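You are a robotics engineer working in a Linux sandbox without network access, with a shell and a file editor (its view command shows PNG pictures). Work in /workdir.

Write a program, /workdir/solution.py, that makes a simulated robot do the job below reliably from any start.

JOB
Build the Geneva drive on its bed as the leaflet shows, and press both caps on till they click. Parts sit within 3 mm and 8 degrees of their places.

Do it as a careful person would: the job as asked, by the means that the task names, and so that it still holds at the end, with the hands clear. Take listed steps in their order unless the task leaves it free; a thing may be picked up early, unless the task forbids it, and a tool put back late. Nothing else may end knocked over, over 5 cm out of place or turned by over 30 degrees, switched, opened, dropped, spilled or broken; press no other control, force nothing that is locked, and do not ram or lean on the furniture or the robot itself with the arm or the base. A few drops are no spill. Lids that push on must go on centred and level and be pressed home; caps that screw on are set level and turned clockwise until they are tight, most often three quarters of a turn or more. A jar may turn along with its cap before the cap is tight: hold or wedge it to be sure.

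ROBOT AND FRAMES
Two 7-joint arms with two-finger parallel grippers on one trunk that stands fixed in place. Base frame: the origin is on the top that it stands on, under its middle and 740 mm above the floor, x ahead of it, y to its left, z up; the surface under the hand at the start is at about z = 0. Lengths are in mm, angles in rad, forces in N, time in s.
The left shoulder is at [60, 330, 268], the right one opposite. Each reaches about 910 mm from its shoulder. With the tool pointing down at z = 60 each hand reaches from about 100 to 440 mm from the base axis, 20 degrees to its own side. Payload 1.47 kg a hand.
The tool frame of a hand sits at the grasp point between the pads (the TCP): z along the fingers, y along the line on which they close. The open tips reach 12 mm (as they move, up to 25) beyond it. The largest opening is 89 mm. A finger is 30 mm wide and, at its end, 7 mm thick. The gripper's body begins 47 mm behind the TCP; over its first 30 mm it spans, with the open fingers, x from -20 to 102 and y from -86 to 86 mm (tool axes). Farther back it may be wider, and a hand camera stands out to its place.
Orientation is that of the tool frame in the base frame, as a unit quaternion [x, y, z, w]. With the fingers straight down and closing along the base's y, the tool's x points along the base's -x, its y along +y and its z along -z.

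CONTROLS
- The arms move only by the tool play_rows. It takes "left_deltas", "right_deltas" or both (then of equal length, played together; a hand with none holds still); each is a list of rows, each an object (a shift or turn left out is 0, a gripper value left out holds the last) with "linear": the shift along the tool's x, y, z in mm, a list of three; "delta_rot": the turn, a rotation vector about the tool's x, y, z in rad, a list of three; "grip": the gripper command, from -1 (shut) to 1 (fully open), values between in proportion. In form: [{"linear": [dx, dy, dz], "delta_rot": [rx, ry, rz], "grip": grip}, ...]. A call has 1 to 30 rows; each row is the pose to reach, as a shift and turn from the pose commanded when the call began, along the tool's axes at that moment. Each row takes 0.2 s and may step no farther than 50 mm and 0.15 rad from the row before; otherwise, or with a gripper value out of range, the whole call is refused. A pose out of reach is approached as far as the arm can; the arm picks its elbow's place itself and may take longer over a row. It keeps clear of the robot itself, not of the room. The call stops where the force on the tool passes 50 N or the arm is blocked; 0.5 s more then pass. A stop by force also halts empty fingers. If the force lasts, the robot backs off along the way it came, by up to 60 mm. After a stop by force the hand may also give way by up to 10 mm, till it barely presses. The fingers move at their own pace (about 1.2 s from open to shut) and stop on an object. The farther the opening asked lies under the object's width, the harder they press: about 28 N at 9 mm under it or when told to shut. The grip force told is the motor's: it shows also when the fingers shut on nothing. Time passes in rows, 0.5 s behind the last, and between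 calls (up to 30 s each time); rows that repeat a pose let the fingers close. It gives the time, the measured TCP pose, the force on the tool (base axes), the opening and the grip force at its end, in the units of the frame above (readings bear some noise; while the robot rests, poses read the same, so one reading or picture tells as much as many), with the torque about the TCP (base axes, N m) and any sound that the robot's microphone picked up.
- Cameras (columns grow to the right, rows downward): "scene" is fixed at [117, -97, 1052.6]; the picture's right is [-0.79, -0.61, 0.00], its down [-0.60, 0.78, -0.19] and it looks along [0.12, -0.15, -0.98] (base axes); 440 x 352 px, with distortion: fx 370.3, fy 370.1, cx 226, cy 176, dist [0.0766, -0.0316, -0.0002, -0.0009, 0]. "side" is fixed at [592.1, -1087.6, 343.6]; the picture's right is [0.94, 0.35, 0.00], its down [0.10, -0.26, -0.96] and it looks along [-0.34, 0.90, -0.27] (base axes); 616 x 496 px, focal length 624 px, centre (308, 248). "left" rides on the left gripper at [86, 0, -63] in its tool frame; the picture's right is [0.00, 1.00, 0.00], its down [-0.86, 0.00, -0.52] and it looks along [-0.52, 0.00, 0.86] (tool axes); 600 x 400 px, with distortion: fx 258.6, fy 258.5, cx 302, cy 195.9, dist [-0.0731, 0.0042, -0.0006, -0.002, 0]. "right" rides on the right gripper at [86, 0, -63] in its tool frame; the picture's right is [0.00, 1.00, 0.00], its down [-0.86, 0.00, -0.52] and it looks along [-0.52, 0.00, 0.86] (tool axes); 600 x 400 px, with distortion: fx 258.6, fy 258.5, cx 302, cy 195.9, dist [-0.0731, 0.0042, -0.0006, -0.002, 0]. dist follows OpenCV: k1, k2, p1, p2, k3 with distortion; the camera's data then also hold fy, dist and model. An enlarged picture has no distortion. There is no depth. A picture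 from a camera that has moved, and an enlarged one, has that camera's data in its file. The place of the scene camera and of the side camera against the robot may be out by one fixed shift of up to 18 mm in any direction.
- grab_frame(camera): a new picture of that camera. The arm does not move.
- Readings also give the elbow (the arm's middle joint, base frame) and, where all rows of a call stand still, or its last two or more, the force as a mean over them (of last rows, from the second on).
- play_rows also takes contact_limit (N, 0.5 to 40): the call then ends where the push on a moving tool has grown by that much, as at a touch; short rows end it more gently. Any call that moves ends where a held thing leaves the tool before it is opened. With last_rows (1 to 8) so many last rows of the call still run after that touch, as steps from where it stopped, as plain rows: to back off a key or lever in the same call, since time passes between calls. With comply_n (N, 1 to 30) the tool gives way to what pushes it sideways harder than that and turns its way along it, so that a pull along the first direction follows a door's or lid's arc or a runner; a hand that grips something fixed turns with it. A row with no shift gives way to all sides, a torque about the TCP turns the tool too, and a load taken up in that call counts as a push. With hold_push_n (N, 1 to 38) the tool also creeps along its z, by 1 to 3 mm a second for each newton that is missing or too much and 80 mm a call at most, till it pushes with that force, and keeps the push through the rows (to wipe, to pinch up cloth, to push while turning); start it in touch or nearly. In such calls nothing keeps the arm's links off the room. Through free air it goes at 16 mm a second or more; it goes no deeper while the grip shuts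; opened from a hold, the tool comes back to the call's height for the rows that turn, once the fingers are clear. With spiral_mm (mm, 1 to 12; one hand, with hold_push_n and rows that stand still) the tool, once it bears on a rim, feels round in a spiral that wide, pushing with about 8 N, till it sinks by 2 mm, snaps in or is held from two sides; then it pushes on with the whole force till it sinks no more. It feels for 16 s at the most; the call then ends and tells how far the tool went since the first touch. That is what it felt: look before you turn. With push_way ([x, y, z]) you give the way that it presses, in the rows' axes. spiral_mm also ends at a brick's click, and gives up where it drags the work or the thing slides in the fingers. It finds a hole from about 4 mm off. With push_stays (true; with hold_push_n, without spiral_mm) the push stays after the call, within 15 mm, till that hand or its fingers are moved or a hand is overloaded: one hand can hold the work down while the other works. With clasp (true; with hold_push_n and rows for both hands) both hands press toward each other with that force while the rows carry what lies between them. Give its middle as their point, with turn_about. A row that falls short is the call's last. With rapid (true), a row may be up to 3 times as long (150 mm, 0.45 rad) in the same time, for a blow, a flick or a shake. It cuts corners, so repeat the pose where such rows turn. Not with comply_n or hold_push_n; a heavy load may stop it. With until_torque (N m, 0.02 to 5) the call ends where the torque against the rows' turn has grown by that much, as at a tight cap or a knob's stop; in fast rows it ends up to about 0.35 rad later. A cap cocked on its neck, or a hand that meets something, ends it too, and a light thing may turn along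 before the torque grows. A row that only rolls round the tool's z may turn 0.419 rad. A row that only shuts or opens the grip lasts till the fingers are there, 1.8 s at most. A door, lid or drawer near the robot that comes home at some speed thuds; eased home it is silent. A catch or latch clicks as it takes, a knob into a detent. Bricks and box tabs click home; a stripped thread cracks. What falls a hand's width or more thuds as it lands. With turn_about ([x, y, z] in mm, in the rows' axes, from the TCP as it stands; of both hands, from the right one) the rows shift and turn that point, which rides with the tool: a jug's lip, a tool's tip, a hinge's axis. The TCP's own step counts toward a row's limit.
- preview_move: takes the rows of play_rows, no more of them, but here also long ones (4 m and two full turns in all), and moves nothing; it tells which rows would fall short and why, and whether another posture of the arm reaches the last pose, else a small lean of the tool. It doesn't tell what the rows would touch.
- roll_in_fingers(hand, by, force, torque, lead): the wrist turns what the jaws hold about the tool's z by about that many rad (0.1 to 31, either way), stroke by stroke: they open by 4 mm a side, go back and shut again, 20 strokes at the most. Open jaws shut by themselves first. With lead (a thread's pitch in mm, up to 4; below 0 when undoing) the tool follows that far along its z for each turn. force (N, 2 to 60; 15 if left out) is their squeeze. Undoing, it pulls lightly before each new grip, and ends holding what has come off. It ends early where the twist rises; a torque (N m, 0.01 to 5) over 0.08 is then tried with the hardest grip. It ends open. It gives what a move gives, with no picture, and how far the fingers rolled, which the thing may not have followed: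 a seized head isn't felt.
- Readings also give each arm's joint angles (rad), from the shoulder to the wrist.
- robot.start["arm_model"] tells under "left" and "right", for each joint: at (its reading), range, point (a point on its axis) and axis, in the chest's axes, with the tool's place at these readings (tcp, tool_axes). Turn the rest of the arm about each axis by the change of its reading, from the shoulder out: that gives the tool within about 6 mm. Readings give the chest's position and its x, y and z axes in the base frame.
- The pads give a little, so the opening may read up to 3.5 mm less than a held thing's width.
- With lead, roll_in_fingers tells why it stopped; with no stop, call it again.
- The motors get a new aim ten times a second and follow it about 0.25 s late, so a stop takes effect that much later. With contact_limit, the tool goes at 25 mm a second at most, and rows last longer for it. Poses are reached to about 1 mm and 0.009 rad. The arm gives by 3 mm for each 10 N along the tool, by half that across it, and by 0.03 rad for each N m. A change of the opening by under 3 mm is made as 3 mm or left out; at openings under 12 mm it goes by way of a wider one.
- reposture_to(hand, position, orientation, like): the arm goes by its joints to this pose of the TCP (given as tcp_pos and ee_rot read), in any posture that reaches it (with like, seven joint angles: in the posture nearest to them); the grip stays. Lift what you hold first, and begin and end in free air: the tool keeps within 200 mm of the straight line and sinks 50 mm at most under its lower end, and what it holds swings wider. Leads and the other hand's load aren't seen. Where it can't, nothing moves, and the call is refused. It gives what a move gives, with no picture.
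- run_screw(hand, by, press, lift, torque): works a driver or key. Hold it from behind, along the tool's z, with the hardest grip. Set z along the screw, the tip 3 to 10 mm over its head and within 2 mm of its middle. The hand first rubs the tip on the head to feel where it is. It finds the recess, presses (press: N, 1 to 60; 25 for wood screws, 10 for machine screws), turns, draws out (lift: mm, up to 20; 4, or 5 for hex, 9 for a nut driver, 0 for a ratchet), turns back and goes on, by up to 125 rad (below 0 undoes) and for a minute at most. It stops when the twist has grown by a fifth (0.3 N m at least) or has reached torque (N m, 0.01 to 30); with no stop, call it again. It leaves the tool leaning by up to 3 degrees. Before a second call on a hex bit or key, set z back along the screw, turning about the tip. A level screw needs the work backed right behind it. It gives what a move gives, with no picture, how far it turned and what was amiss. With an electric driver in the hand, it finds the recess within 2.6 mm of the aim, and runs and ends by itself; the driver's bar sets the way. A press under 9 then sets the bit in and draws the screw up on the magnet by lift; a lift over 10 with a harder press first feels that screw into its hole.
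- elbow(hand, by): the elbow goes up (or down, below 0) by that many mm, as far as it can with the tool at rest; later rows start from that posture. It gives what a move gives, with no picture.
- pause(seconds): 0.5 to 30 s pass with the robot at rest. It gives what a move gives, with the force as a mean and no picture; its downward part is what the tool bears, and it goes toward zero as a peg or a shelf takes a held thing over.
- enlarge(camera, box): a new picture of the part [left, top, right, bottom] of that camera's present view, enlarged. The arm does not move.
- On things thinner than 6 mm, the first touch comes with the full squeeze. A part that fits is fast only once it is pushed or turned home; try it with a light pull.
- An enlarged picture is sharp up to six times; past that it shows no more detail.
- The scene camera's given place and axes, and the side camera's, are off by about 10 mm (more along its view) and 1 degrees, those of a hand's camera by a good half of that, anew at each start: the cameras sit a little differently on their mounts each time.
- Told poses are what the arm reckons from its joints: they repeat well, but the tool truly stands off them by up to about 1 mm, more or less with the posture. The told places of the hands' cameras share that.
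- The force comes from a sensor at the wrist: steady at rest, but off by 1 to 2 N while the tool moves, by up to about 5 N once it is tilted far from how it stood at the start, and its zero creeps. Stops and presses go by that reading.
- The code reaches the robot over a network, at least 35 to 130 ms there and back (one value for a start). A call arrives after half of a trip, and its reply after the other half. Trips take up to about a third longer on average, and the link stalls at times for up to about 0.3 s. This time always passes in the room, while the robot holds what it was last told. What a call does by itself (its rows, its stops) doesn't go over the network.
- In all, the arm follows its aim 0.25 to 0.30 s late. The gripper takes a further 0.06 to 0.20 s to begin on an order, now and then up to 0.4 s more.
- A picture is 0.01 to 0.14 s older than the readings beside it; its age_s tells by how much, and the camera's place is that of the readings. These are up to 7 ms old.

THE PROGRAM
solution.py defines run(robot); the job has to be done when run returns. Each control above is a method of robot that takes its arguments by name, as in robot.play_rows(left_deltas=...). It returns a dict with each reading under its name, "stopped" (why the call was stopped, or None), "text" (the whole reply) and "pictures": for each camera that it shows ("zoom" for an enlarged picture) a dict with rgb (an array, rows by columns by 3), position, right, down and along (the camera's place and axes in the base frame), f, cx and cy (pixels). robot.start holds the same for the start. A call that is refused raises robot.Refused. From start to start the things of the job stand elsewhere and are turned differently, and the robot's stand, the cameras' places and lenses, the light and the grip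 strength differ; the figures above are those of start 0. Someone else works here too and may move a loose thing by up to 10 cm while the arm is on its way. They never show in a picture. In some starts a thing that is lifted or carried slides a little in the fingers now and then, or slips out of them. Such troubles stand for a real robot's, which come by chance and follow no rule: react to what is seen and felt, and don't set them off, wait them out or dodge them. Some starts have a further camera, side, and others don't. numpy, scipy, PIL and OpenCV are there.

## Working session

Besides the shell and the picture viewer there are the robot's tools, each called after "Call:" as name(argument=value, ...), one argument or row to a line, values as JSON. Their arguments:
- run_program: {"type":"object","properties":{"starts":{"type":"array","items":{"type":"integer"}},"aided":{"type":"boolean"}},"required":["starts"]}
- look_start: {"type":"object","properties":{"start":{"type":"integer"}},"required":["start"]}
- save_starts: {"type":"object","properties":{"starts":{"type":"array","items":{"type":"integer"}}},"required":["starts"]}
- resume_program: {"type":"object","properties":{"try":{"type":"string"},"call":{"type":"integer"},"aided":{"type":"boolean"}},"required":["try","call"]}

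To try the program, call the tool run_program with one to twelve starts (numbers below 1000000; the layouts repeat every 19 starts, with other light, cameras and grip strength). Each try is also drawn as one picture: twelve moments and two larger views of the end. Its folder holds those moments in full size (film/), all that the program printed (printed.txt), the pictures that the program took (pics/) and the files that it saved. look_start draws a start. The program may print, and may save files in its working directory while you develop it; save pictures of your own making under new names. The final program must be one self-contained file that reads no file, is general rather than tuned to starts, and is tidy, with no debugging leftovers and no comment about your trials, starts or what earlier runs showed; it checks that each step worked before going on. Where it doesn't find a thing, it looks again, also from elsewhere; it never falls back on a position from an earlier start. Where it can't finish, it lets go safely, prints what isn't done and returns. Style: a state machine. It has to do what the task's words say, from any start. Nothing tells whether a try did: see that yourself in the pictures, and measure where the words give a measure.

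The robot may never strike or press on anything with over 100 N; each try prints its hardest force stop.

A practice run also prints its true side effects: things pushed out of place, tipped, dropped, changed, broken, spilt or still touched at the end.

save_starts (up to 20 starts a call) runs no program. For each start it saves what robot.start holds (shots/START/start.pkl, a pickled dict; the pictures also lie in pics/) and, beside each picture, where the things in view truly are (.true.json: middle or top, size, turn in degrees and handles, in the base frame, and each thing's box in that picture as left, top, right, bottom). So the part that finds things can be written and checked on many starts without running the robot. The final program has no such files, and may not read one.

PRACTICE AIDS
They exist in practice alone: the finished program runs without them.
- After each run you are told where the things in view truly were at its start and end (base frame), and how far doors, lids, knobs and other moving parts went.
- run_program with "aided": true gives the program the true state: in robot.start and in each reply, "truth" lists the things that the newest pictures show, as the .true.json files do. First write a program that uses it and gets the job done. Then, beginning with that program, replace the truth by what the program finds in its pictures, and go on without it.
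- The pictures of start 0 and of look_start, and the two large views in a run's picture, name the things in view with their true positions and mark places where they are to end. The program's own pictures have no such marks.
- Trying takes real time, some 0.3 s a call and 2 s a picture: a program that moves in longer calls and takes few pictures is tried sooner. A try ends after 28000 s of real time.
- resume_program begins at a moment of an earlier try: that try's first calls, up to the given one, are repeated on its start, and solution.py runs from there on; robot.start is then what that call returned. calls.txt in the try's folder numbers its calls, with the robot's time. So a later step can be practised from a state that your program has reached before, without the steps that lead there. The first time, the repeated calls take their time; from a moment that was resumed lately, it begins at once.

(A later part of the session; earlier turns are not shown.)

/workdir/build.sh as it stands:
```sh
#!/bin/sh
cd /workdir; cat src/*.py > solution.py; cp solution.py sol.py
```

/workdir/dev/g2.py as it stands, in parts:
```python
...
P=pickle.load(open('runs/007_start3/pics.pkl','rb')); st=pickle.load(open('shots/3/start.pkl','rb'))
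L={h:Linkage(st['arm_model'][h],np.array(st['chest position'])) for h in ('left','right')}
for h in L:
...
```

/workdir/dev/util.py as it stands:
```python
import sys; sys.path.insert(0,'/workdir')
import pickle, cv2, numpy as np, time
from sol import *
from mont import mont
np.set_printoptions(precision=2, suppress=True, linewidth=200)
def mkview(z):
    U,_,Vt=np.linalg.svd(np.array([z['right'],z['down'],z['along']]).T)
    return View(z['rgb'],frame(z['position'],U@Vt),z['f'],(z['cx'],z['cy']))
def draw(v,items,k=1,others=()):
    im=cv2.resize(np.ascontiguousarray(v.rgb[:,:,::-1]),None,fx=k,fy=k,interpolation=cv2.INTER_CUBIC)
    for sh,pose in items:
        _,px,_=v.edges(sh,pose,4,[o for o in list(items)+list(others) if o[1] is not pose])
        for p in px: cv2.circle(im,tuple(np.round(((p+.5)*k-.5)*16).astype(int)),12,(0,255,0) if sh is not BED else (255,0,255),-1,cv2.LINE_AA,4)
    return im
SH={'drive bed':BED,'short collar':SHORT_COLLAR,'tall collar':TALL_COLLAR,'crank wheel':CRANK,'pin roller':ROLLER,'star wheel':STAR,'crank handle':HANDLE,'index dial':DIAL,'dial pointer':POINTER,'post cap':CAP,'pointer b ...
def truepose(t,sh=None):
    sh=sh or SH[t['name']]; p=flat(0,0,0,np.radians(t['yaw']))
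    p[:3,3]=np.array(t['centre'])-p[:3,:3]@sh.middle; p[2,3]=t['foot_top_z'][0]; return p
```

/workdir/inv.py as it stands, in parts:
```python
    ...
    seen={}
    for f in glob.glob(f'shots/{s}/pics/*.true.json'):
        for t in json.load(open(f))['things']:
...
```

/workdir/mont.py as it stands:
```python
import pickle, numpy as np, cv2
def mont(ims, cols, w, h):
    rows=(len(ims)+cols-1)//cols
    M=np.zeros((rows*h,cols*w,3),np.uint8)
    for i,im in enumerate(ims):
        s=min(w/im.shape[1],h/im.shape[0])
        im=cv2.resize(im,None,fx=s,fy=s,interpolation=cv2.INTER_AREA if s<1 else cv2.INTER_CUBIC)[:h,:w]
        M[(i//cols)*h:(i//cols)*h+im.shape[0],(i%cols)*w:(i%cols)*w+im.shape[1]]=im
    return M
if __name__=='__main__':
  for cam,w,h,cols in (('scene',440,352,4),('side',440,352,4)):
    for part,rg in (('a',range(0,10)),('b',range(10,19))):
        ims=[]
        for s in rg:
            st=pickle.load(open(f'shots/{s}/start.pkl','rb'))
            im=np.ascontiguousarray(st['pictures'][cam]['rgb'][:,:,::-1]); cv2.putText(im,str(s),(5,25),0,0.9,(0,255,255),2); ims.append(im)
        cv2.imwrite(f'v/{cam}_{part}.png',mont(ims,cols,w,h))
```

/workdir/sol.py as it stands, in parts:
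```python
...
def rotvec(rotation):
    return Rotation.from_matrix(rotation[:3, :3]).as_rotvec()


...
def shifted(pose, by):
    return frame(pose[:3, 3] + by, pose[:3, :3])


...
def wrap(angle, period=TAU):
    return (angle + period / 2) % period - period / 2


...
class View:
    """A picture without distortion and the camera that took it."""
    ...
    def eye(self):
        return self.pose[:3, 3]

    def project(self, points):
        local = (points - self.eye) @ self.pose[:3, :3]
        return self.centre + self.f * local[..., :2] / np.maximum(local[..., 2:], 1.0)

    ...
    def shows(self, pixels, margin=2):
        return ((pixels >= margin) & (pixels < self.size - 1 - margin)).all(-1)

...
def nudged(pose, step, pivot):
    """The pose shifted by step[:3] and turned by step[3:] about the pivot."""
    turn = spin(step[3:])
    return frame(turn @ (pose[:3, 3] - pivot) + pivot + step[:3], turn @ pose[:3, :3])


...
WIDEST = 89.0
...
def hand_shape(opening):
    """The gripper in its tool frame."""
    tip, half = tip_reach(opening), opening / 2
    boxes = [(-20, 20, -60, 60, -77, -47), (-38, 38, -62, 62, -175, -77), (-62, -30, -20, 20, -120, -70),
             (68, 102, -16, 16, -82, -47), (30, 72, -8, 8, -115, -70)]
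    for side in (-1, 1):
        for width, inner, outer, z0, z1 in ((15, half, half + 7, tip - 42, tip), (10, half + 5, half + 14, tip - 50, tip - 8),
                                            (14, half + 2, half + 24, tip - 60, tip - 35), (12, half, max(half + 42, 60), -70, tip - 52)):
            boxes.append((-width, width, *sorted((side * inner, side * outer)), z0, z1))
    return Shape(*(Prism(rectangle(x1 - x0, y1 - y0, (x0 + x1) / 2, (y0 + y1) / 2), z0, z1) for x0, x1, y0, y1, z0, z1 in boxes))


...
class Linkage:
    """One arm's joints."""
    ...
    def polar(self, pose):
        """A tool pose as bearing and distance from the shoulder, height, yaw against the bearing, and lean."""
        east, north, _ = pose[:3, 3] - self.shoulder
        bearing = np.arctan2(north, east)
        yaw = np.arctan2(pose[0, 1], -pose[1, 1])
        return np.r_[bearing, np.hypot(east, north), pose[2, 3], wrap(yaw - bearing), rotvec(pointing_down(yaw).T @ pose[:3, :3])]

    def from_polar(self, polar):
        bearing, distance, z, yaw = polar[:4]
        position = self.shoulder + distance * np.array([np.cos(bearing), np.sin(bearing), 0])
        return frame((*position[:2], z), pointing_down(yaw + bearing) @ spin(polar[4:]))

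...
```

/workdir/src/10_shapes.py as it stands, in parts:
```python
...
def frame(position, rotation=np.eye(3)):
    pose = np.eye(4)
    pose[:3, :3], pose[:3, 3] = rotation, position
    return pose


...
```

View /workdir/v/z.png

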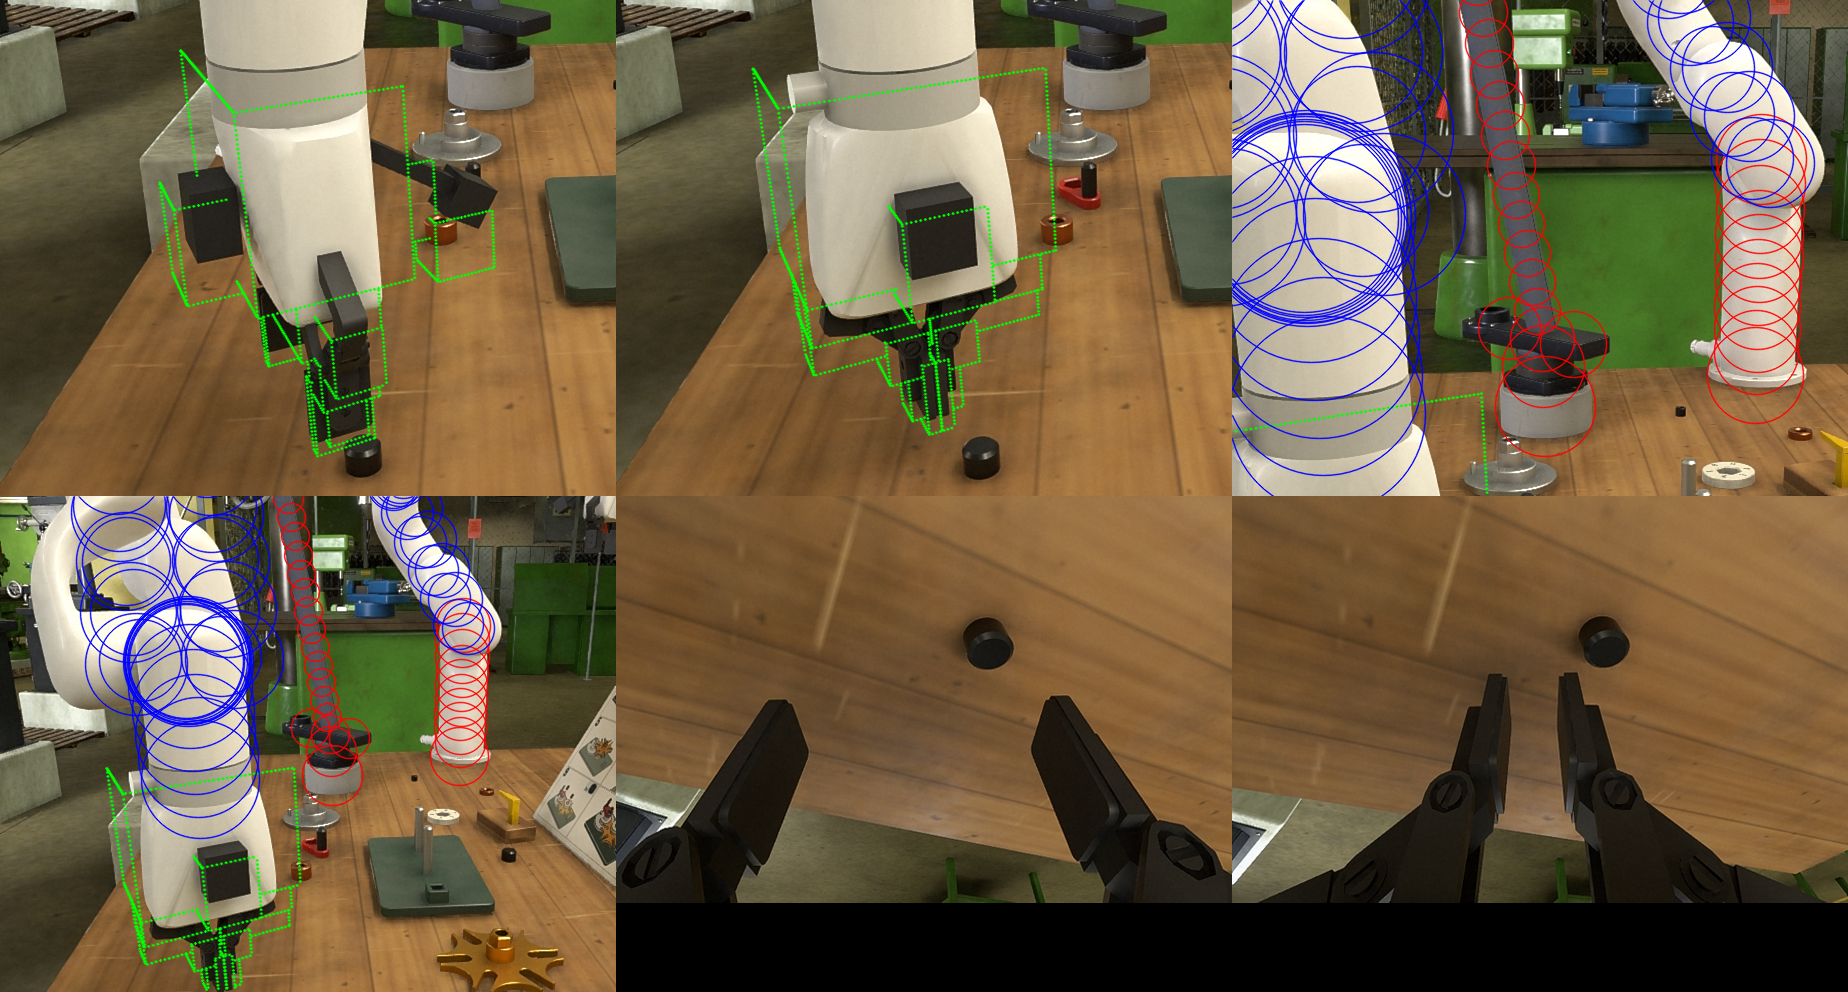

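```bash
cd /workdir; cat > dev/tab.py <<'E'
from util import *
import json,glob
def truth(s):
    T={}
    for f in sorted(glob.glob(f'shots/{s}/pics/*.true.json')):
        j=json.load(open(f)); j=j if isinstance(j,list) else j.get('things',j)
        for t in j: T.setdefault((t['name'],tuple(t['centre'])),dict(t,cams=[]))['cams'].append(f.split('_')[-1][:2])
    return list(T.values())
if __name__=='__main__':
  for s in range(19):
    st=pickle.load(open(f'shots/{s}/start.pkl','rb')); T=truth(s)
    S={h:Linkage(st['arm_model'][h],np.array(st['chest position'])).shoulder[:2] for h in('left','right')}
    o=[]
    for t in T:
        c=np.array(t['centre'][:2]); n=t['name']
        o.append(f"{n.replace('drive ','').replace(' wheel','').replace('crank h','h').replace('dial p','p').replace('index ','').replace('pin ','').replace('post ','').replace(' collar','').replace('pointer b','b')[:7]}:{norm(c-S['left']):.0f}/{norm(c-S['right']):.0f}"+('' if 'sc' in t['cams'] else '*'))
    print(s,S['left'].round(),' '.join(sorted(o)))
E
python3 dev/tab.py; python3 -c "
import json;print(json.dumps(json.load(open('/workdir/shots/0/pics/000_scene.true.json')))[:1500])"
```

```text
0 [ 60. 330.] bed:713/262 block:429/433 cap:1009/477 cap:726/495 crank:354/344 dial:672/411 handle:506/162 leaflet:616/629 pointer:431/434 roller:551/281 short:218/482 star:909/513 tall:562/462
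1 [ 60. 330.] bed:753/310 block:409/437 cap:877/405 cap:919/467 crank:480/320 dial:951/412 handle:608/268 leaflet:553/605 pointer:411/437 roller:665/165 short:434/226 star:895/561 tall:1008/544
2 [ 60. 330.] bed:638/282 block:525/472 cap:834/342 cap:895/473 crank:160/517 dial:725/544 handle:433/262 leaflet:573/641 pointer:527/473 roller:463/279 short:669/98 star:857/534 tall:1002/528
3 [ 60. 330.] bed:615/321 block:444/441 cap:548/425 cap:937/411 crank:486/180 dial:398/367 handle:579/162 leaflet:613/626 pointer:446/441 roller:209/455 short:260/503 star:803/470 tall:661/178
4 [ 60. 330.] bed:442/491 block:351/585 cap:689/739 cap:750/657 crank:192/468 dial:553/649 handle:558/368 leaflet:512/834 pointer:351/586 roller:256/494 short:746/717 star:814/827 tall:710/563
5 [ 60. 330.] bed:600/326 block:347/439 cap:587/182 cap:837/470 crank:226/488 dial:833/366 handle:320/353 leaflet:558/631 pointer:348/437 roller:471/249 short:559/128 star:785/536 tall:966/477
6 [ 60. 330.] bed:579/215 block:430/406 cap:581/463 cap:944/441 crank:275/427 dial:805/289 handle:442/224 leaflet:626/626 pointer:432/406 roller:437/330 short:565/407 star:789/448 tall:514/397
7 [ 60. 330.] bed:584/502 block:386/507 cap:681/588 cap:957/766 crank:371/369 dial:763/683 handle:762/418 leaflet:516/779 pointer:388/508 roller:562/355 short:609/699 star:860/867 tall:702/747
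8 [ 60. 330.] bed:547/553 block:368/571 cap:597/450 cap:665/760 crank:294/443 dial:502/668 handle:662/419 leaflet:536/846 pointer:369/571 roller:448/359 short:632/269 star:863/766 tall:717/587
9 [ 60. 330.] bed:589/378 block:373/409 cap:777/374 cap:980/568 crank:421/261 dial:834/455 handle:217/446 leaflet:543/596 pointer:374/408 roller:582/201 short:499/285 star:765/256 tall:841/537
10 [ 60. 330.] bed:407/627 block:700/639 cap:271/472 cap:498/501 crank:626/800 dial:523/440 handle:586/545 leaflet:791/506 pointer:699/637 roller:738/775 short:629/636 star:354/385 tall:271/540
11 [ 60. 330.] bed:599/639 block:415/559 cap:539/520 cap:831/699 crank:296/499 dial:627/477 handle:477/430 leaflet:554/824 pointer:415/560 roller:438/260 short:590/412 star:867/843 tall:730/757
12 [ 60. 330.] bed:670/293 block:425/382 cap:734/197 cap:781/202 crank:314/380 dial:928/384 handle:530/431 leaflet:597/589 pointer:427/381 roller:546/118 short:470/236 star:896/529 tall:629/410
13 [ 60. 330.] bed:614/276 block:333/354 cap:599/432 cap:874/416 crank:692/143 dial:702/479 handle:435/245 leaflet:556/571 pointer:334/353 roller:444/317 short:502/387 star:784/424 tall:819/357
14 [ 60. 330.] bed:750/273 block:309/419 cap:535/259 cap:884/435 crank:553/153 dial:512/451 handle:351/317 leaflet:513/627 pointer:310/418 roller:440/408 short:284/508 star:747/449 tall:695/532
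15 [ 60. 330.] bed:620/390 block:226/494 cap:754/796 cap:850/728 crank:184/476 dial:377/491 handle:421/242 leaflet:315/750 pointer:227/493 roller:401/361 short:425/304 star:712/616 tall:637/731
16 [ 60. 330.] bed:569/529 block:377/585 cap:737/581 cap:819/691 crank:380/321 dial:539/668 handle:645/320 leaflet:471/821 pointer:378/586 roller:293/425 short:665/420 star:771/745 tall:453/662
17 [ 60. 330.] bed:682/454 block:373/562 cap:532/698 cap:791/660 crank:337/430 dial:579/578 handle:212/510 leaflet:545/851 pointer:375/564 roller:395/487 short:486/514 star:804/837 tall:430/629
18 [ 60. 330.] bed:470/477 block:306/577 cap:664/577 cap:731/703 crank:318/382 dial:387/638 handle:649/316 leaflet:373/772 pointer:307/577 roller:511/371 short:428/566 star:584/699 tall:593/368
{"time_s": 0.0, "things": [{"name": "drive bed", "centre": [322.0, -333.0, 38.0], "size": [212.0, 130.0, 76.0], "yaw": -125.0, "tilt": 0, "foot_top_z": [0.0, 76.0], "box": [176, 112, 256, 172]}, {"name": "short collar", "centre": [166.0, 140.0, 4.0], "size": [26.0, 26.0, 8.0], "yaw": 165.0, "tilt": 0, "foot_top_z": [0.0, 8.0], "box": [145, 304, 156, 315]}, {"name": "tall collar", "centre": [447.0, -77.0, 9.0], "size": [26.0, 26.0, 17.0], "yaw": -101.0, "tilt": 0, "foot_top_z": [0.0, 17.0], "box": [121, 178, 131, 187]}, {"name": "crank wheel", "centre": [173.0, -5.0, 22.0], "size": [88.0, 88.0, 43.0], "yaw": -137.0, "tilt": 0, "foot_top_z": [0.0, 43.0], "box": [167, 247, 200, 281]}, {"name": "pin roller", "centre": [291.0, -170.0, 5.0], "size": [12.0, 12.0, 10.0], "yaw": 36.0, "tilt": 0, "foot_top_z": [0.0, 10.0]}, {"name": "star wheel", "centre": [564.0, -427.0, 17.0], "size": [114.0, 121.0, 34.0], "yaw": -37.0, "tilt": 0, "foot_top_z": [0.0, 34.0], "box": [154, 52, 195, 90]}, {"name": "crank handle", "centre":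 [103.0, -174.0, 20.0], "size": [58.0, 32.0, 40.0], "yaw": -180.0, "tilt": 0, "foot_top_z": [0.0, 40.0], "box": [232, 222, 251, 239]}, {"name": "index dial", "centre": [454.0, -214.0, 5.0], "size": [50.0, 50.0, 10.0], "yaw": 61.0, "tilt": 0, "foot_top_z": [0.0, 10.0], "box": [147, 137, 165, 154]}, {"name": "dial pointer", "centre": [339.0, 2.0, 33.0], "size": [49.0, 12.0, 51.0], "yaw": -29.0, "tilt": 0, "foot_top_z": [8.0, 59.0], "box": [126, 218, 136, 235]}, {"name": "
```

```bash
cd /workdir; cat > dev/g3.py <<'E'
from util import *
from tab import truth
for s in range(19):
    st=pickle.load(open(f'shots/{s}/start.pkl','rb'))
    o=''
    for h in('left','right'):
        L=Linkage(st['arm_model'][h],np.array(st['chest position']))
        p=frame(st[h+'_tcp_pos'],Rotation.from_quat(st[h+'_ee_rot']).as_matrix())
        o+=f" {np.array(st[h+'_joint angles']).round(1)} {L.polar(p)[:4].round(1)}"
    c=st['pictures']['scene']; v=mkview(c)
    out=[t['name'] for t in truth(s) if not v.shows(v.project(np.array(t['centre'])),8)]
    print(s,o,np.array(c['position']).round(),out, 'side' in st['pictures'])
print(st['pictures']['scene'].keys(), st['pictures']['left']['right'], st['pictures']['left']['position'])
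E
python3 dev/g3.py
```

```text
0  [ 0.7  0.3  0.1  1.7 -0.   1.2 -2.3] [ -0.8 558.8 232.1  -2.4] [-1.1 -0.4  0.5  2.   0.2  1.4  2.6] [ -0.4 386.  345.1  -2.7] [ 117.  -97. 1053.] [] True
1  [ 0.5  0.2  0.2  1.6 -0.   1.3 -2.4] [ -0.7 532.7 288.6  -2.4] [-1.1 -0.4  0.5  2.2  0.2  1.3  2.5] [ -0.4 387.9 293.5  -2.7] [ 232. -189. 1022.] [] True
2  [ 0.8  0.1  0.1  1.8 -0.   1.3 -2.3] [ -0.9 504.7 291.5  -2.3] [-1.  -0.4  0.4  2.2  0.2  1.4  2.4] [ -0.6 364.9 312.4  -2.6] [ 600. -246. 1433.] [] True
3  [ 0.5  0.2  0.2  1.7 -0.   1.2 -2.4] [ -0.7 529.1 257.1  -2.4] [-0.9 -0.9  0.5  2.6  0.4  1.4  2.5] [ -0.2 251.8 263.7  -2.9] [ 433. -345. 1000.] [] True
4  [ 1.3 -0.5 -0.8  2.2 -0.3  1.3 -2.5] [ -0.4 385.2 263.7  -2.8] [ 1.  -0.3 -0.3  2.1 -0.1  1.4 -2.4] [  0.6 383.2 315.3   2.5] [ 779. -237. 1065.] [] True
5  [ 0.7  0.3  0.1  1.5 -0.   1.3 -2.3] [ -0.8 567.1 264.2  -2.3] [-1.  -0.4  0.3  2.1  0.1  1.4  2.4] [ -0.6 364.1 337.9  -2.5] [  -0. -211. 1054.] [] True
6  [ 0.4  0.1  0.3  1.7 -0.   1.3 -2.5] [ -0.7 513.4 292.9  -2.5] [-1.3 -0.3  0.8  2.1  0.2  1.3  2.6] [ -0.4 411.5 298.2  -2.8] [ 356. -146. 1018.] [] True
7  [ 1.1 -0.4 -0.4  2.  -0.1  1.5 -2.4] [ -0.6 373.8 350.1  -2.6] [ 1.1 -0.6 -0.4  2.1 -0.2  1.6 -2.4] [  0.5 320.1 359.2   2.7] [ 884. -557. 1339.] [] True
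8  [ 0.7 -0.3 -0.3  2.3 -0.1  1.2 -2.7] [ -0.3 379.6 265.7  -2.8] [ 1.1 -0.5 -0.4  2.1 -0.2  1.4 -2.4] [  0.5 355.5 335.7   2.6] [ 742. -334.  996.] [] True
9  [ 0.6  0.2  0.2  1.6 -0.   1.3 -2.4] [ -0.7 540.6 296.9  -2.4] [-1.2 -0.4  0.8  2.2  0.3  1.2  2.6] [ -0.4 400.5 271.1  -2.8] [ 574. -181. 1016.] [] True
10  [ 0.8 -0.4 -0.4  2.2 -0.2  1.4 -2.7] [ -0.3 366.  314.6  -2.8] [ 1.5 -0.3 -0.9  2.1 -0.3  1.2 -2.5] [  0.4 419.9 263.4   2.7] [282. 219. 996.] [] True
11  [ 1.1 -0.5 -0.4  2.1 -0.2  1.5 -2.4] [ -0.5 347.4 343.9  -2.6] [ 1.1 -0.4 -0.4  2.1 -0.2  1.4 -2.4] [  0.6 358.9 331.6   2.6] [ 570. -374.  962.] [] True
12  [ 0.4  0.2  0.3  1.6 -0.1  1.4 -2.4] [ -0.7 525.6 316.8  -2.4] [-1.1 -0.4  0.4  2.   0.2  1.5  2.4] [ -0.6 381.2 361.6  -2.6] [157. -97. 992.] [] True
13  [ 0.7  0.   0.1  1.8 -0.   1.3 -2.3] [ -0.8 493.5 295.3  -2.3] [-1.1 -0.3  0.7  2.2  0.2  1.2  2.6] [ -0.3 406.8 254.1  -2.8] [254. -47. 929.] [] True
14  [ 0.8  0.1  0.1  1.8 -0.   1.3 -2.3] [ -0.8 498.1 294.6  -2.3] [-0.7  0.8  1.1  1.4 -0.7  1.4 -2.8] [ -0.  605.3 216.1  -3.1] [ 162. -273. 1039.] [] True
15  [ 0.8 -0.3 -0.2  2.1 -0.   1.3 -2.5] [ -0.6 402.9 317.9  -2.5] [ 1.2 -0.6 -0.9  2.2 -0.5  1.4 -2.6] [  0.1 371.8 274.9   3.1] [ 552. -375. 1047.] [] True
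16  [ 1.1 -0.5 -0.4  2.1 -0.2  1.5 -2.4] [ -0.5 343.7 357.   -2.6] [ 1.  -0.5 -0.4  2.1 -0.2  1.5 -2.4] [  0.5 354.2 341.2   2.6] [ 626. -197. 1037.] [] True
17  [ 1.1 -0.4 -0.4  2.2 -0.2  1.4 -2.4] [ -0.6 368.4 312.   -2.6] [ 1.5 -0.5 -0.9  2.1 -0.4  1.4 -2.4] [  0.4 400.8 304.7   2.7] [ 574. -249. 1076.] [] True
18  [ 0.8 -0.3 -0.2  2.  -0.   1.4 -2.5] [ -0.6 397.9 349.7  -2.5] [ 1.1 -0.6 -0.4  2.2 -0.2  1.5 -2.4] [  0.5 324.5 338.3   2.7] [ 659. -216.  983.] [] True
dict_keys(['position', 'right', 'down', 'along', 'f', 'cx', 'cy', 'fy', 'dist', 'model', 'age_s', 'rgb']) [-0.  1.  0.] [293.6  93.2 412.5]
```

```bash
cd /workdir; python3 - <<'E'
import re
s=open('src/30_arm.py').read()
s=s.replace("(68, 102, -16, 16, -82, -47), (30, 72, -8, 8, -115, -70)]","(68, 106, -16, 16, -100, -47), (30, 72, -8, 8, -125, -70)]")
open('src/30_arm.py','w').write(s)
E
cat > src/24_camera.py <<'E'


def told_place(picture):
    axes = np.array([picture["right"], picture["down"], picture["along"]]).T
    return frame(picture["position"], Rotation.from_matrix(axes).as_matrix())


class Camera:
    """Takes pictures; fix is how far it truly stands off its told place."""

    def __init__(self, robot, name):
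        self.robot, self.name, self.fix = robot, name, np.eye(4)
        picture = robot.start["pictures"][name]
        self.whole = View(picture["rgb"], told_place(picture), picture["f"], (picture["cx"], picture["cy"]))

    def enlarge(self, centre, zoom):
        half = (self.whole.size - 1) / zoom / 2
        centre = np.clip(centre, half + 0.2, self.whole.size - half - 0.2)
        picture = self.robot.enlarge(camera=self.name, box=np.r_[centre - half, centre + half].tolist())["pictures"]["zoom"]
        return View(picture["rgb"], told_place(picture) @ self.fix, picture["f"], (picture["cx"], picture["cy"]))

    def close_up(self, points):
        """A picture just wide enough to show the points."""
        pixels = self.whole.project(points)
        low, high = np.clip([pixels.min(0), pixels.max(0)], 0, self.whole.size)
        return self.enlarge((low + high) / 2, np.clip((self.whole.size / (high - low + 6)).min(), 1, 5))

    def panorama(self, tiles=3):
        """All that the camera sees, pieced together from enlarged pictures."""
        f, centre, size = self.whole.f * tiles, self.whole.centre * tiles, self.whole.size * tiles
        rgb = np.zeros((size[1], size[0], 3), np.uint8)
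        for place in np.ndindex(tiles, tiles):
            tile = self.enlarge((np.array(place) + 0.5) * self.whole.size / tiles, 0.94 * tiles)
            warp = np.c_[np.eye(2) * f / tile.f, centre - tile.centre * f / tile.f]
            cv2.warpAffine(tile.rgb, warp, tuple(map(int, size)), rgb, cv2.INTER_LINEAR, cv2.BORDER_TRANSPARENT)
        return View(rgb, tile.pose, f, centre)
E
cat > src/32_move.py <<'E'


def straight(start, end, step=45.0):
    """Poses along a straight line, each within a row's reach of the one before."""
    shift, turn = end[:3, 3] - start[:3, 3], rotvec(end @ inv(start))
    count = int(max(norm(shift) / step, norm(turn) / 0.14)) + 1
    return [nudged(start, np.r_[shift, turn] * k / count, start[:3, 3]) for k in range(1, count + 1)]


class Arm:
    """One arm with its gripper and camera."""

    def __init__(self, robot, side):
        self.robot, self.side = robot, side
        self.linkage = Linkage(robot.start["arm_model"][side], np.array(robot.start["chest position"]))
        self.camera = Camera(robot, side)
        self.mount = inv(self.tool_pose(robot.start)) @ self.camera.whole.pose
        self.calibrated = False
        self.read(robot.start)

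    def tool_pose(self, reply):
        return frame(reply[self.side + "_tcp_pos"], Rotation.from_quat(reply[self.side + "_ee_rot"]).as_matrix())

    def read(self, reply):
        self.pose, self.reply = self.tool_pose(reply), reply
        self.joints = np.array(reply[self.side + "_joint angles"])
        self.opening = reply[self.side + "_opening"]
        self.force = np.array(reply.get(self.side + "_mean force", reply[self.side + "_ft_force"]))
        self.camera.whole.pose = self.pose @ self.mount @ self.camera.fix

    def polar(self):
        """Where the tool is, with its yaw counted the way the wrist is wound."""
        polar = self.linkage.polar(self.pose)
        wound = -np.sign(self.linkage.axes[0, 2]) * self.joints[6]
        polar[3] = wound + wrap(polar[3] - wound)
        return polar

    def swing(self, *stations):
        """Poses from here through the polar stations."""
        poses, stations = [], [self.polar(), *stations]
        for a, b in zip(stations, stations[1:]):
            way = b - a
            length = norm([way[0] * max(a[1], b[1]), way[1], way[2]])
            count = int(max(length / 45, norm([way[0] + way[3], norm(way[4:])]) / 0.135, abs(way[3]) / 0.2)) + 1
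            poses += [self.linkage.from_polar(a + way * k / count) for k in range(1, count + 1)]
        return poses

    def play(self, poses, opening=None, **options):
        """Runs through the poses; tells whether it got to the last without being stopped."""
        grip = {} if opening is None else {"grip": float(np.clip(2 * opening / WIDEST - 1, -1, 1))}
        for k in range(0, len(poses), 20):
            steps = [inv(self.pose) @ pose for pose in poses[k:k + 20]]
            rows = [{"linear": step[:3, 3].tolist(), "delta_rot": rotvec(step).tolist(), **grip} for step in steps]
            self.read(self.robot.play_rows(**{self.side + "_deltas": rows}, **options))
            miss = inv(self.pose) @ poses[k + len(rows) - 1]
            if self.reply["stopped"] or norm(miss[:3, 3]) > 4 or norm(rotvec(miss)) > 0.03:
                return False
        return True

    def move(self, pose, step=45.0, **options):
        return self.play(straight(self.pose, pose, step), **options)

    def lift(self, by, **options):
        return self.move(shifted(self.pose, (0, 0, by)), **options)

    def grip(self, opening):
        self.play([self.pose] * 2, opening)
E
./build.sh; cat > dev/p_survey.py <<'E'


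def run(robot):
    import pickle
    arms = {h: Arm(robot, h) for h in ("left", "right")}
    out = {}
    for h, a in arms.items():
        up = a.polar(); up[1] = min(up[1], 520); up[2] = 400
        ok = a.play(a.swing(up, np.r_[(1 if h == "left" else -1) * np.pi / 2, 380, 430, np.clip(up[3], -1.6, 1.6), 0, 0, 0]))
        print(h, ok, a.joints.round(2), a.polar().round(2), a.reply["clock"])
    pack = lambda v: dict(rgb=v.rgb, pose=v.pose, f=v.f, centre=v.centre)
    out["scene"] = pack(Camera(robot, "scene").panorama())
    out["joints"] = {h: a.joints for h, a in arms.items()}
    a = arms["right"]
    ok = a.play(a.swing(np.r_[0.2, 330, 430, 0, 0, 0.55, 0]))
    print(ok, a.joints.round(2), a.polar().round(2), a.reply["clock"])
    out["right"] = pack(a.camera.panorama(2)); out["joints2"] = a.joints
    pickle.dump(out, open("survey.pkl", "wb"))
E
cat sol.py dev/p_survey.py > solution.py
```

```text
(no output)
```

Call:
run_program(
  starts=[14,4],
)

```text
start 14: the program ran to its end; ended at 21 s after 18 calls; force stops 0; side effects: none; picture: runs/008_start14/film.png
truly, at the start (base frame, mm): drive bed middle [330.0, -370.0, 38.0], turned 120.0 degrees; short collar middle [266.0, 134.0, 4.0], turned -169.0 degrees; tall collar middle [561.0, -151.0, 9.0], turned 132.0 degrees; crank wheel middle [-40.0, -214.0, 22.0], turned -51.0 degrees; pin roller middle [326.0, -20.0, 5.0], turned 95.0 degrees; star wheel middle [505.0, -270.0, 17.0], turned -52.0 degrees; crank handle middle [111.0, -17.0, 20.0], turned 168.0 degrees; index dial middle [409.0, -45.0, 5.0], turned 119.0 degrees; dial pointer middle [212.0, 60.0, 33.0], turned -65.0 degrees; post cap middle [261.0, -166.0, 8.0], turned -128.0 degrees; post cap middle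 [478.0, -449.0, 8.0], turned 127.0 degrees; leaflet middle [518.0, 98.0, 133.0], turned -48.0 degrees; pointer block middle [212.0, 61.0, 11.0], turned -65.0 degrees
truly, at the end (base frame, mm): drive bed middle [330.0, -370.0, 38.0], turned 120.0 degrees; short collar middle [266.0, 134.0, 4.0], turned -169.0 degrees; tall collar middle [561.0, -151.0, 9.0], turned 132.0 degrees; crank wheel middle [-40.0, -214.0, 22.0], turned -51.0 degrees; pin roller middle [326.0, -20.0, 5.0], turned 95.0 degrees; star wheel middle [505.0, -270.0, 17.0], turned -52.0 degrees; crank handle middle [111.0, -17.0, 20.0], turned 168.0 degrees; index dial middle [409.0, -45.0, 5.0], turned 119.0 degrees; dial pointer middle [212.0, 60.0, 33.0], turned -65.0 degrees; post cap middle [261.0, -166.0, 8.0], turned -128.0 degrees; post cap middle [478.0, -449.0, 8.0], turned 127.0 degrees
left True [-0.44 -0.47 -0.8   1.73 -0.33  1.74 -1.27] [  1.57 379.9  428.6   -1.6   -0.     0.    -0.  ] 8.8
right True [-2.44 -0.37  0.65  1.74  0.23  1.7  -1.82] [ -1.57 380.   429.2    1.59  -0.     0.    -0.  ] 15.8
True [-1.61 -1.46  0.4   2.24  1.17  2.08 -1.03] [ 2.100e-01  3.273e+02  4.302e+02 -0.000e+00  0.000e+00  5.500e-01
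  0.000e+00] 20.5

start 4: the program ran to its end; ended at 18 s after 18 calls; force stops 0; side effects: none; picture: runs/008_start4/film.png
truly, at the start (base frame, mm): drive bed middle [389.0, 35.0, 38.0], turned 3.0 degrees; short collar middle [712.0, -32.0, 4.0], turned 43.0 degrees; tall collar middle [591.0, -142.0, 9.0], turned 58.0 degrees; crank wheel middle [71.0, 138.0, 22.0], turned 38.0 degrees; pin roller middle [226.0, 135.0, 5.0], turned -139.0 degrees; star wheel middle [811.0, 16.0, 17.0], turned 88.0 degrees; crank handle middle [371.0, -133.0, 20.0], turned -131.0 degrees; index dial middle [557.0, 87.0, 5.0], turned 159.0 degrees; dial pointer middle [371.0, 167.0, 34.0], turned 17.0 degrees; post cap middle [675.0, -99.0, 8.0], turned -154.0 degrees; post cap middle [691.0, 54.0, 8.0], turned 132.0 degrees; pointer block middle [370.0, 166.0, 11.0], turned 17.0 degrees; leaflet middle [572.0, 329.0, 133.0], turned 0.0 degrees
truly, at the end (base frame, mm): drive bed middle [389.0, 35.0, 38.0], turned 3.0 degrees; short collar middle [712.0, -32.0, 4.0], turned 43.0 degrees; tall collar middle [591.0, -142.0, 9.0], turned 58.0 degrees; crank wheel middle [71.0, 138.0, 22.0], turned 38.0 degrees; pin roller middle [226.0, 135.0, 5.0], turned -139.0 degrees; star wheel middle [811.0, 16.0, 17.0], turned 88.0 degrees; crank handle middle [371.0, -133.0, 20.0], turned -131.0 degrees; index dial middle [557.0, 87.0, 5.0], turned 159.0 degrees; dial pointer middle [371.0, 167.0, 34.0], turned 17.0 degrees; post cap middle [675.0, -99.0, 8.0], turned -154.0 degrees; post cap middle [691.0, 54.0, 8.0], turned 132.0 degrees
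left True [-0.05 -0.7  -0.91  1.7  -0.56  1.87 -1.04] [  1.57 380.2  430.1   -1.6   -0.     0.    -0.  ] 6.7
right True [-0.23 -0.59 -0.88  1.71 -0.45  1.8  -1.15] [-1.570e+00  3.787e+02  4.309e+02  1.590e+00 -0.000e+00  1.000e-02
 -0.000e+00] 13.1
False [ 0.05 -0.91  0.09  2.39  0.12  1.12 -0.1 ] [ 2.1000e-01  3.2894e+02  4.2630e+02 -0.0000e+00 -0.0000e+00  5.5000e-01
 -0.0000e+00] 17.5
```

```bash
ls /workdir/runs
```

```text
002_start0
003_start5
004_start0
005_start18
006_start3
007_start3
008_start14
008_start4
```

```bash
cd /workdir; cat > dev/g4.py <<'E'
from util import *
ims=[]
for r in('008_start14','008_start4'):
    S=pickle.load(open(f'runs/{r}/survey.pkl','rb'))
    for k in('scene','right'): ims.append(S[k]['rgb'][:,:,::-1]); print(S[k]['rgb'].shape)
cv2.imwrite('v/z.png',mont(ims,2,990,792))
E
python3 dev/g4.py
```

```text
(1056, 1320, 3)
(800, 1200, 3)
(1056, 1320, 3)
(800, 1200, 3)
```

View /workdir/v/z.png

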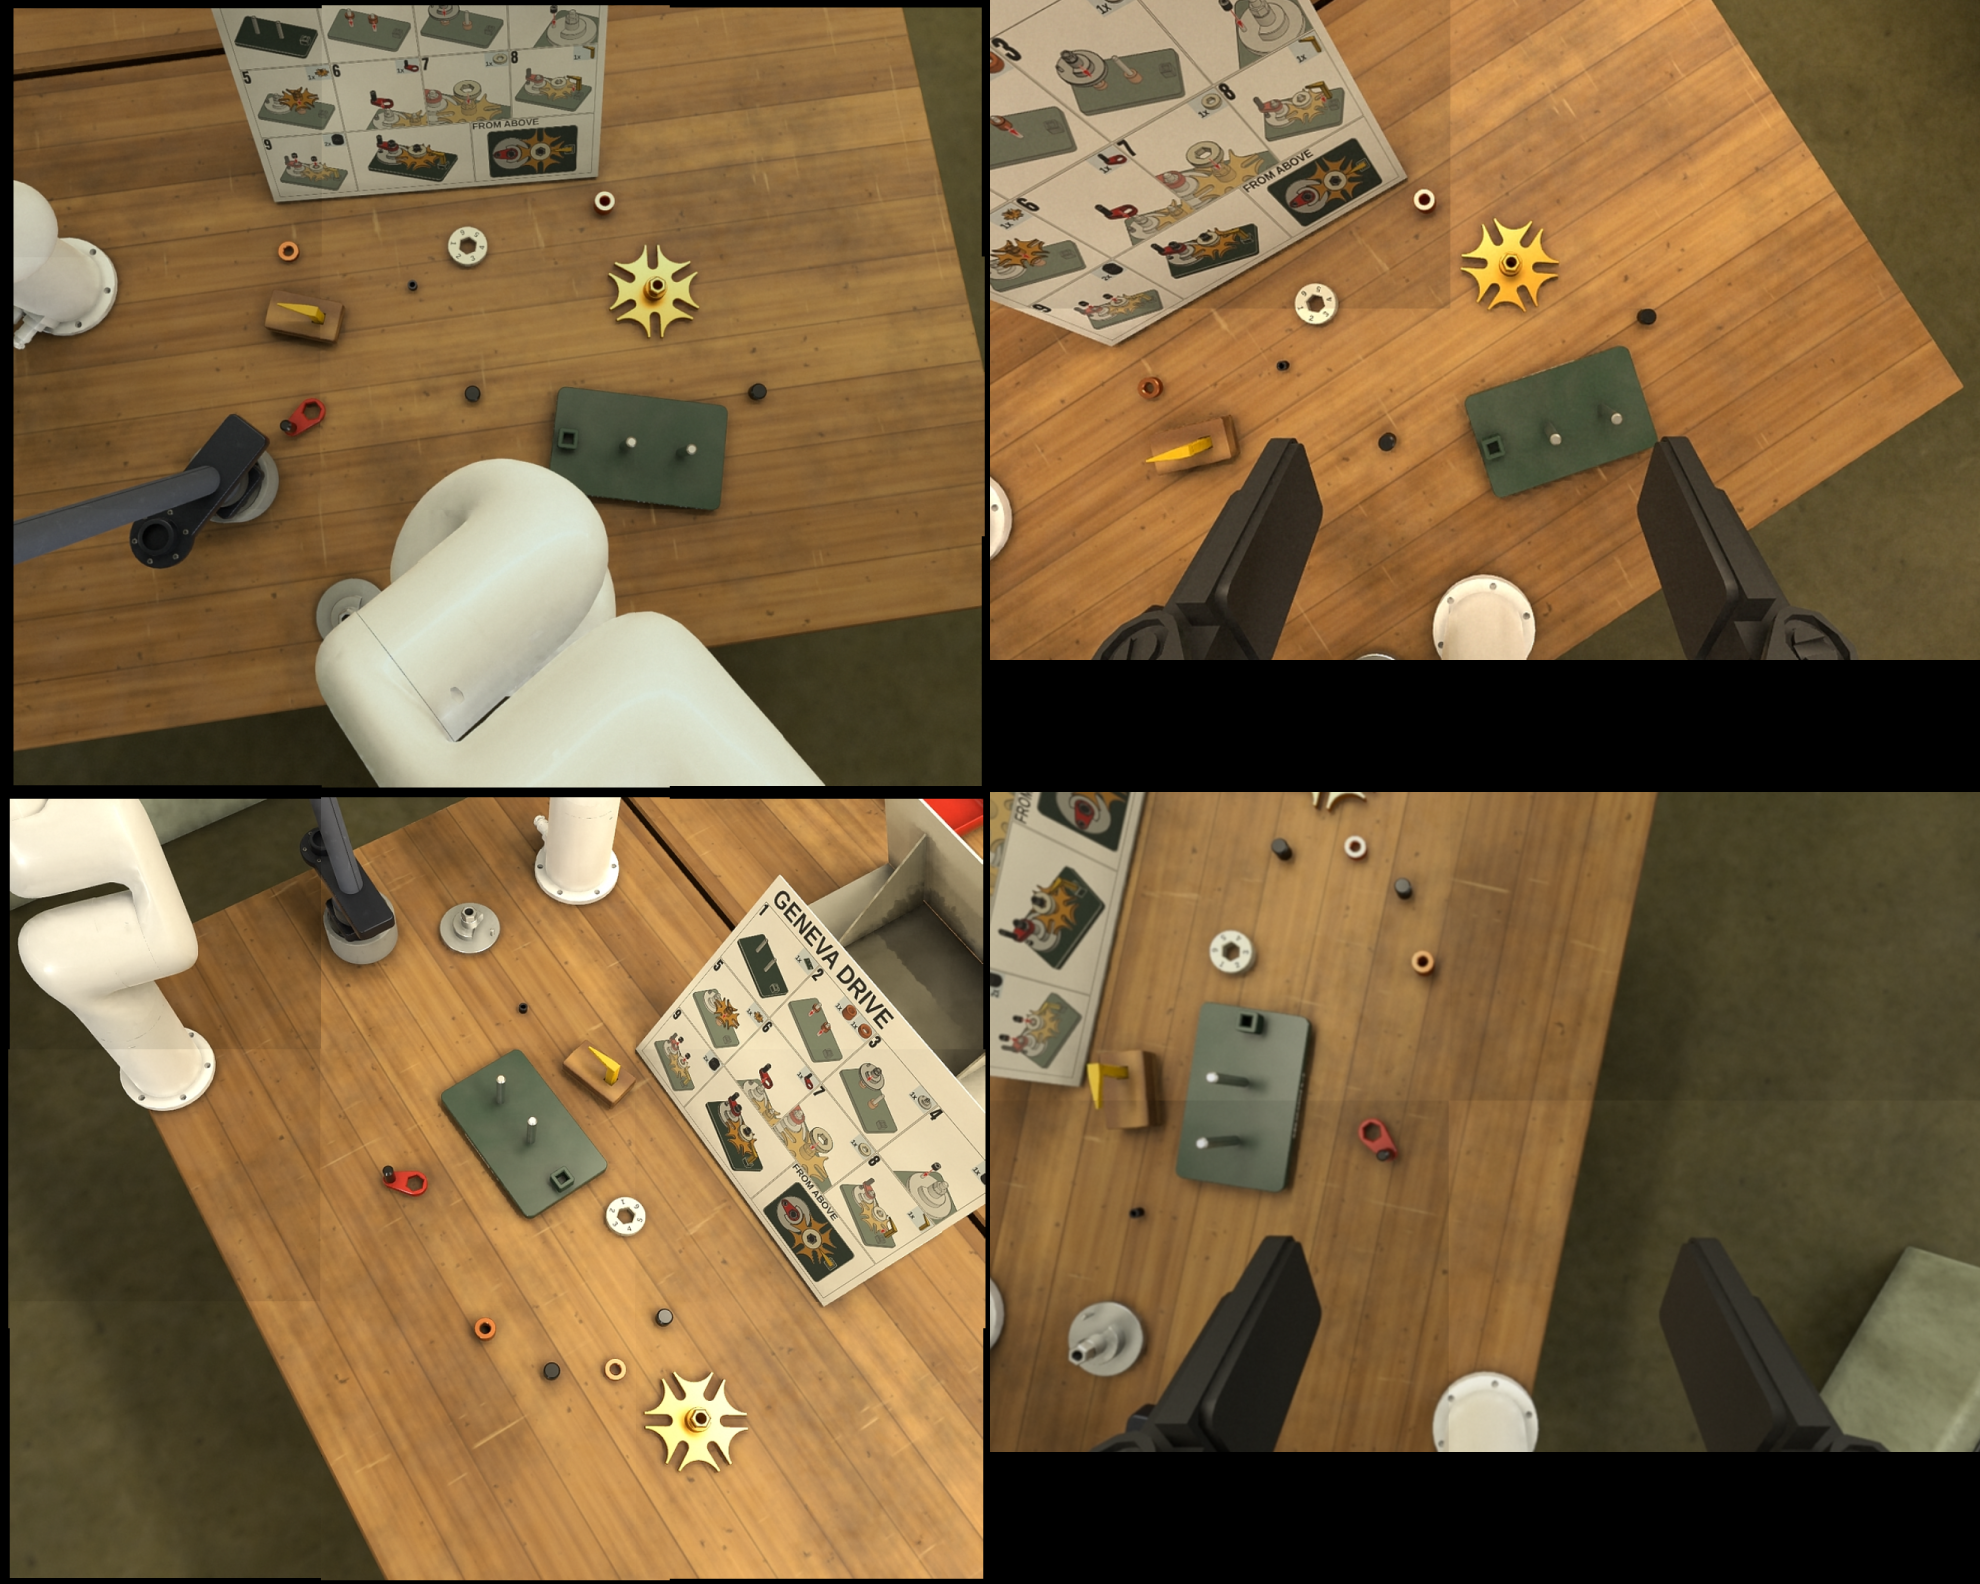

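```bash
cd /workdir; cat > dev/p_survey.py <<'E'


def run(robot):
    import pickle
    np.set_printoptions(precision=2, suppress=True)
    arms = {h: Arm(robot, h) for h in ("left", "right")}
    out = {}
    for h, a in arms.items():
        up = a.polar(); up[1] = min(up[1], 520); up[2] = 400
        ok = a.play(a.swing(up, np.r_[(1 if h == "left" else -1) * np.pi / 2, 400, 420, np.clip(up[3], -1.2, 1.2), 0, 0, 0]))
        j, t = a.joints, a.reply["clock"]
        a.read(robot.elbow(hand=h, by=200))
        print(h[0], int(ok), j[:3], a.joints[:3], round(a.reply["clock"] - t, 1))
    pack = lambda v: dict(rgb=v.rgb, pose=v.pose, f=v.f, centre=v.centre, joints={h: a.joints for h, a in arms.items()})
    out["scene"] = pack(Camera(robot, "scene").panorama())
    a = arms["right"]
    ok = a.play(a.swing(np.r_[1.0, 330, 400, 0, 0, 0.2, 0]))
    j = a.joints
    a.read(robot.elbow(hand="right", by=200))
    print(int(ok), j, a.joints)
    out["right"] = pack(a.camera.panorama(2))
    pickle.dump(out, open("survey.pkl", "wb"))
E
cat sol.py dev/p_survey.py > solution.py
```

```text
(no output)
```

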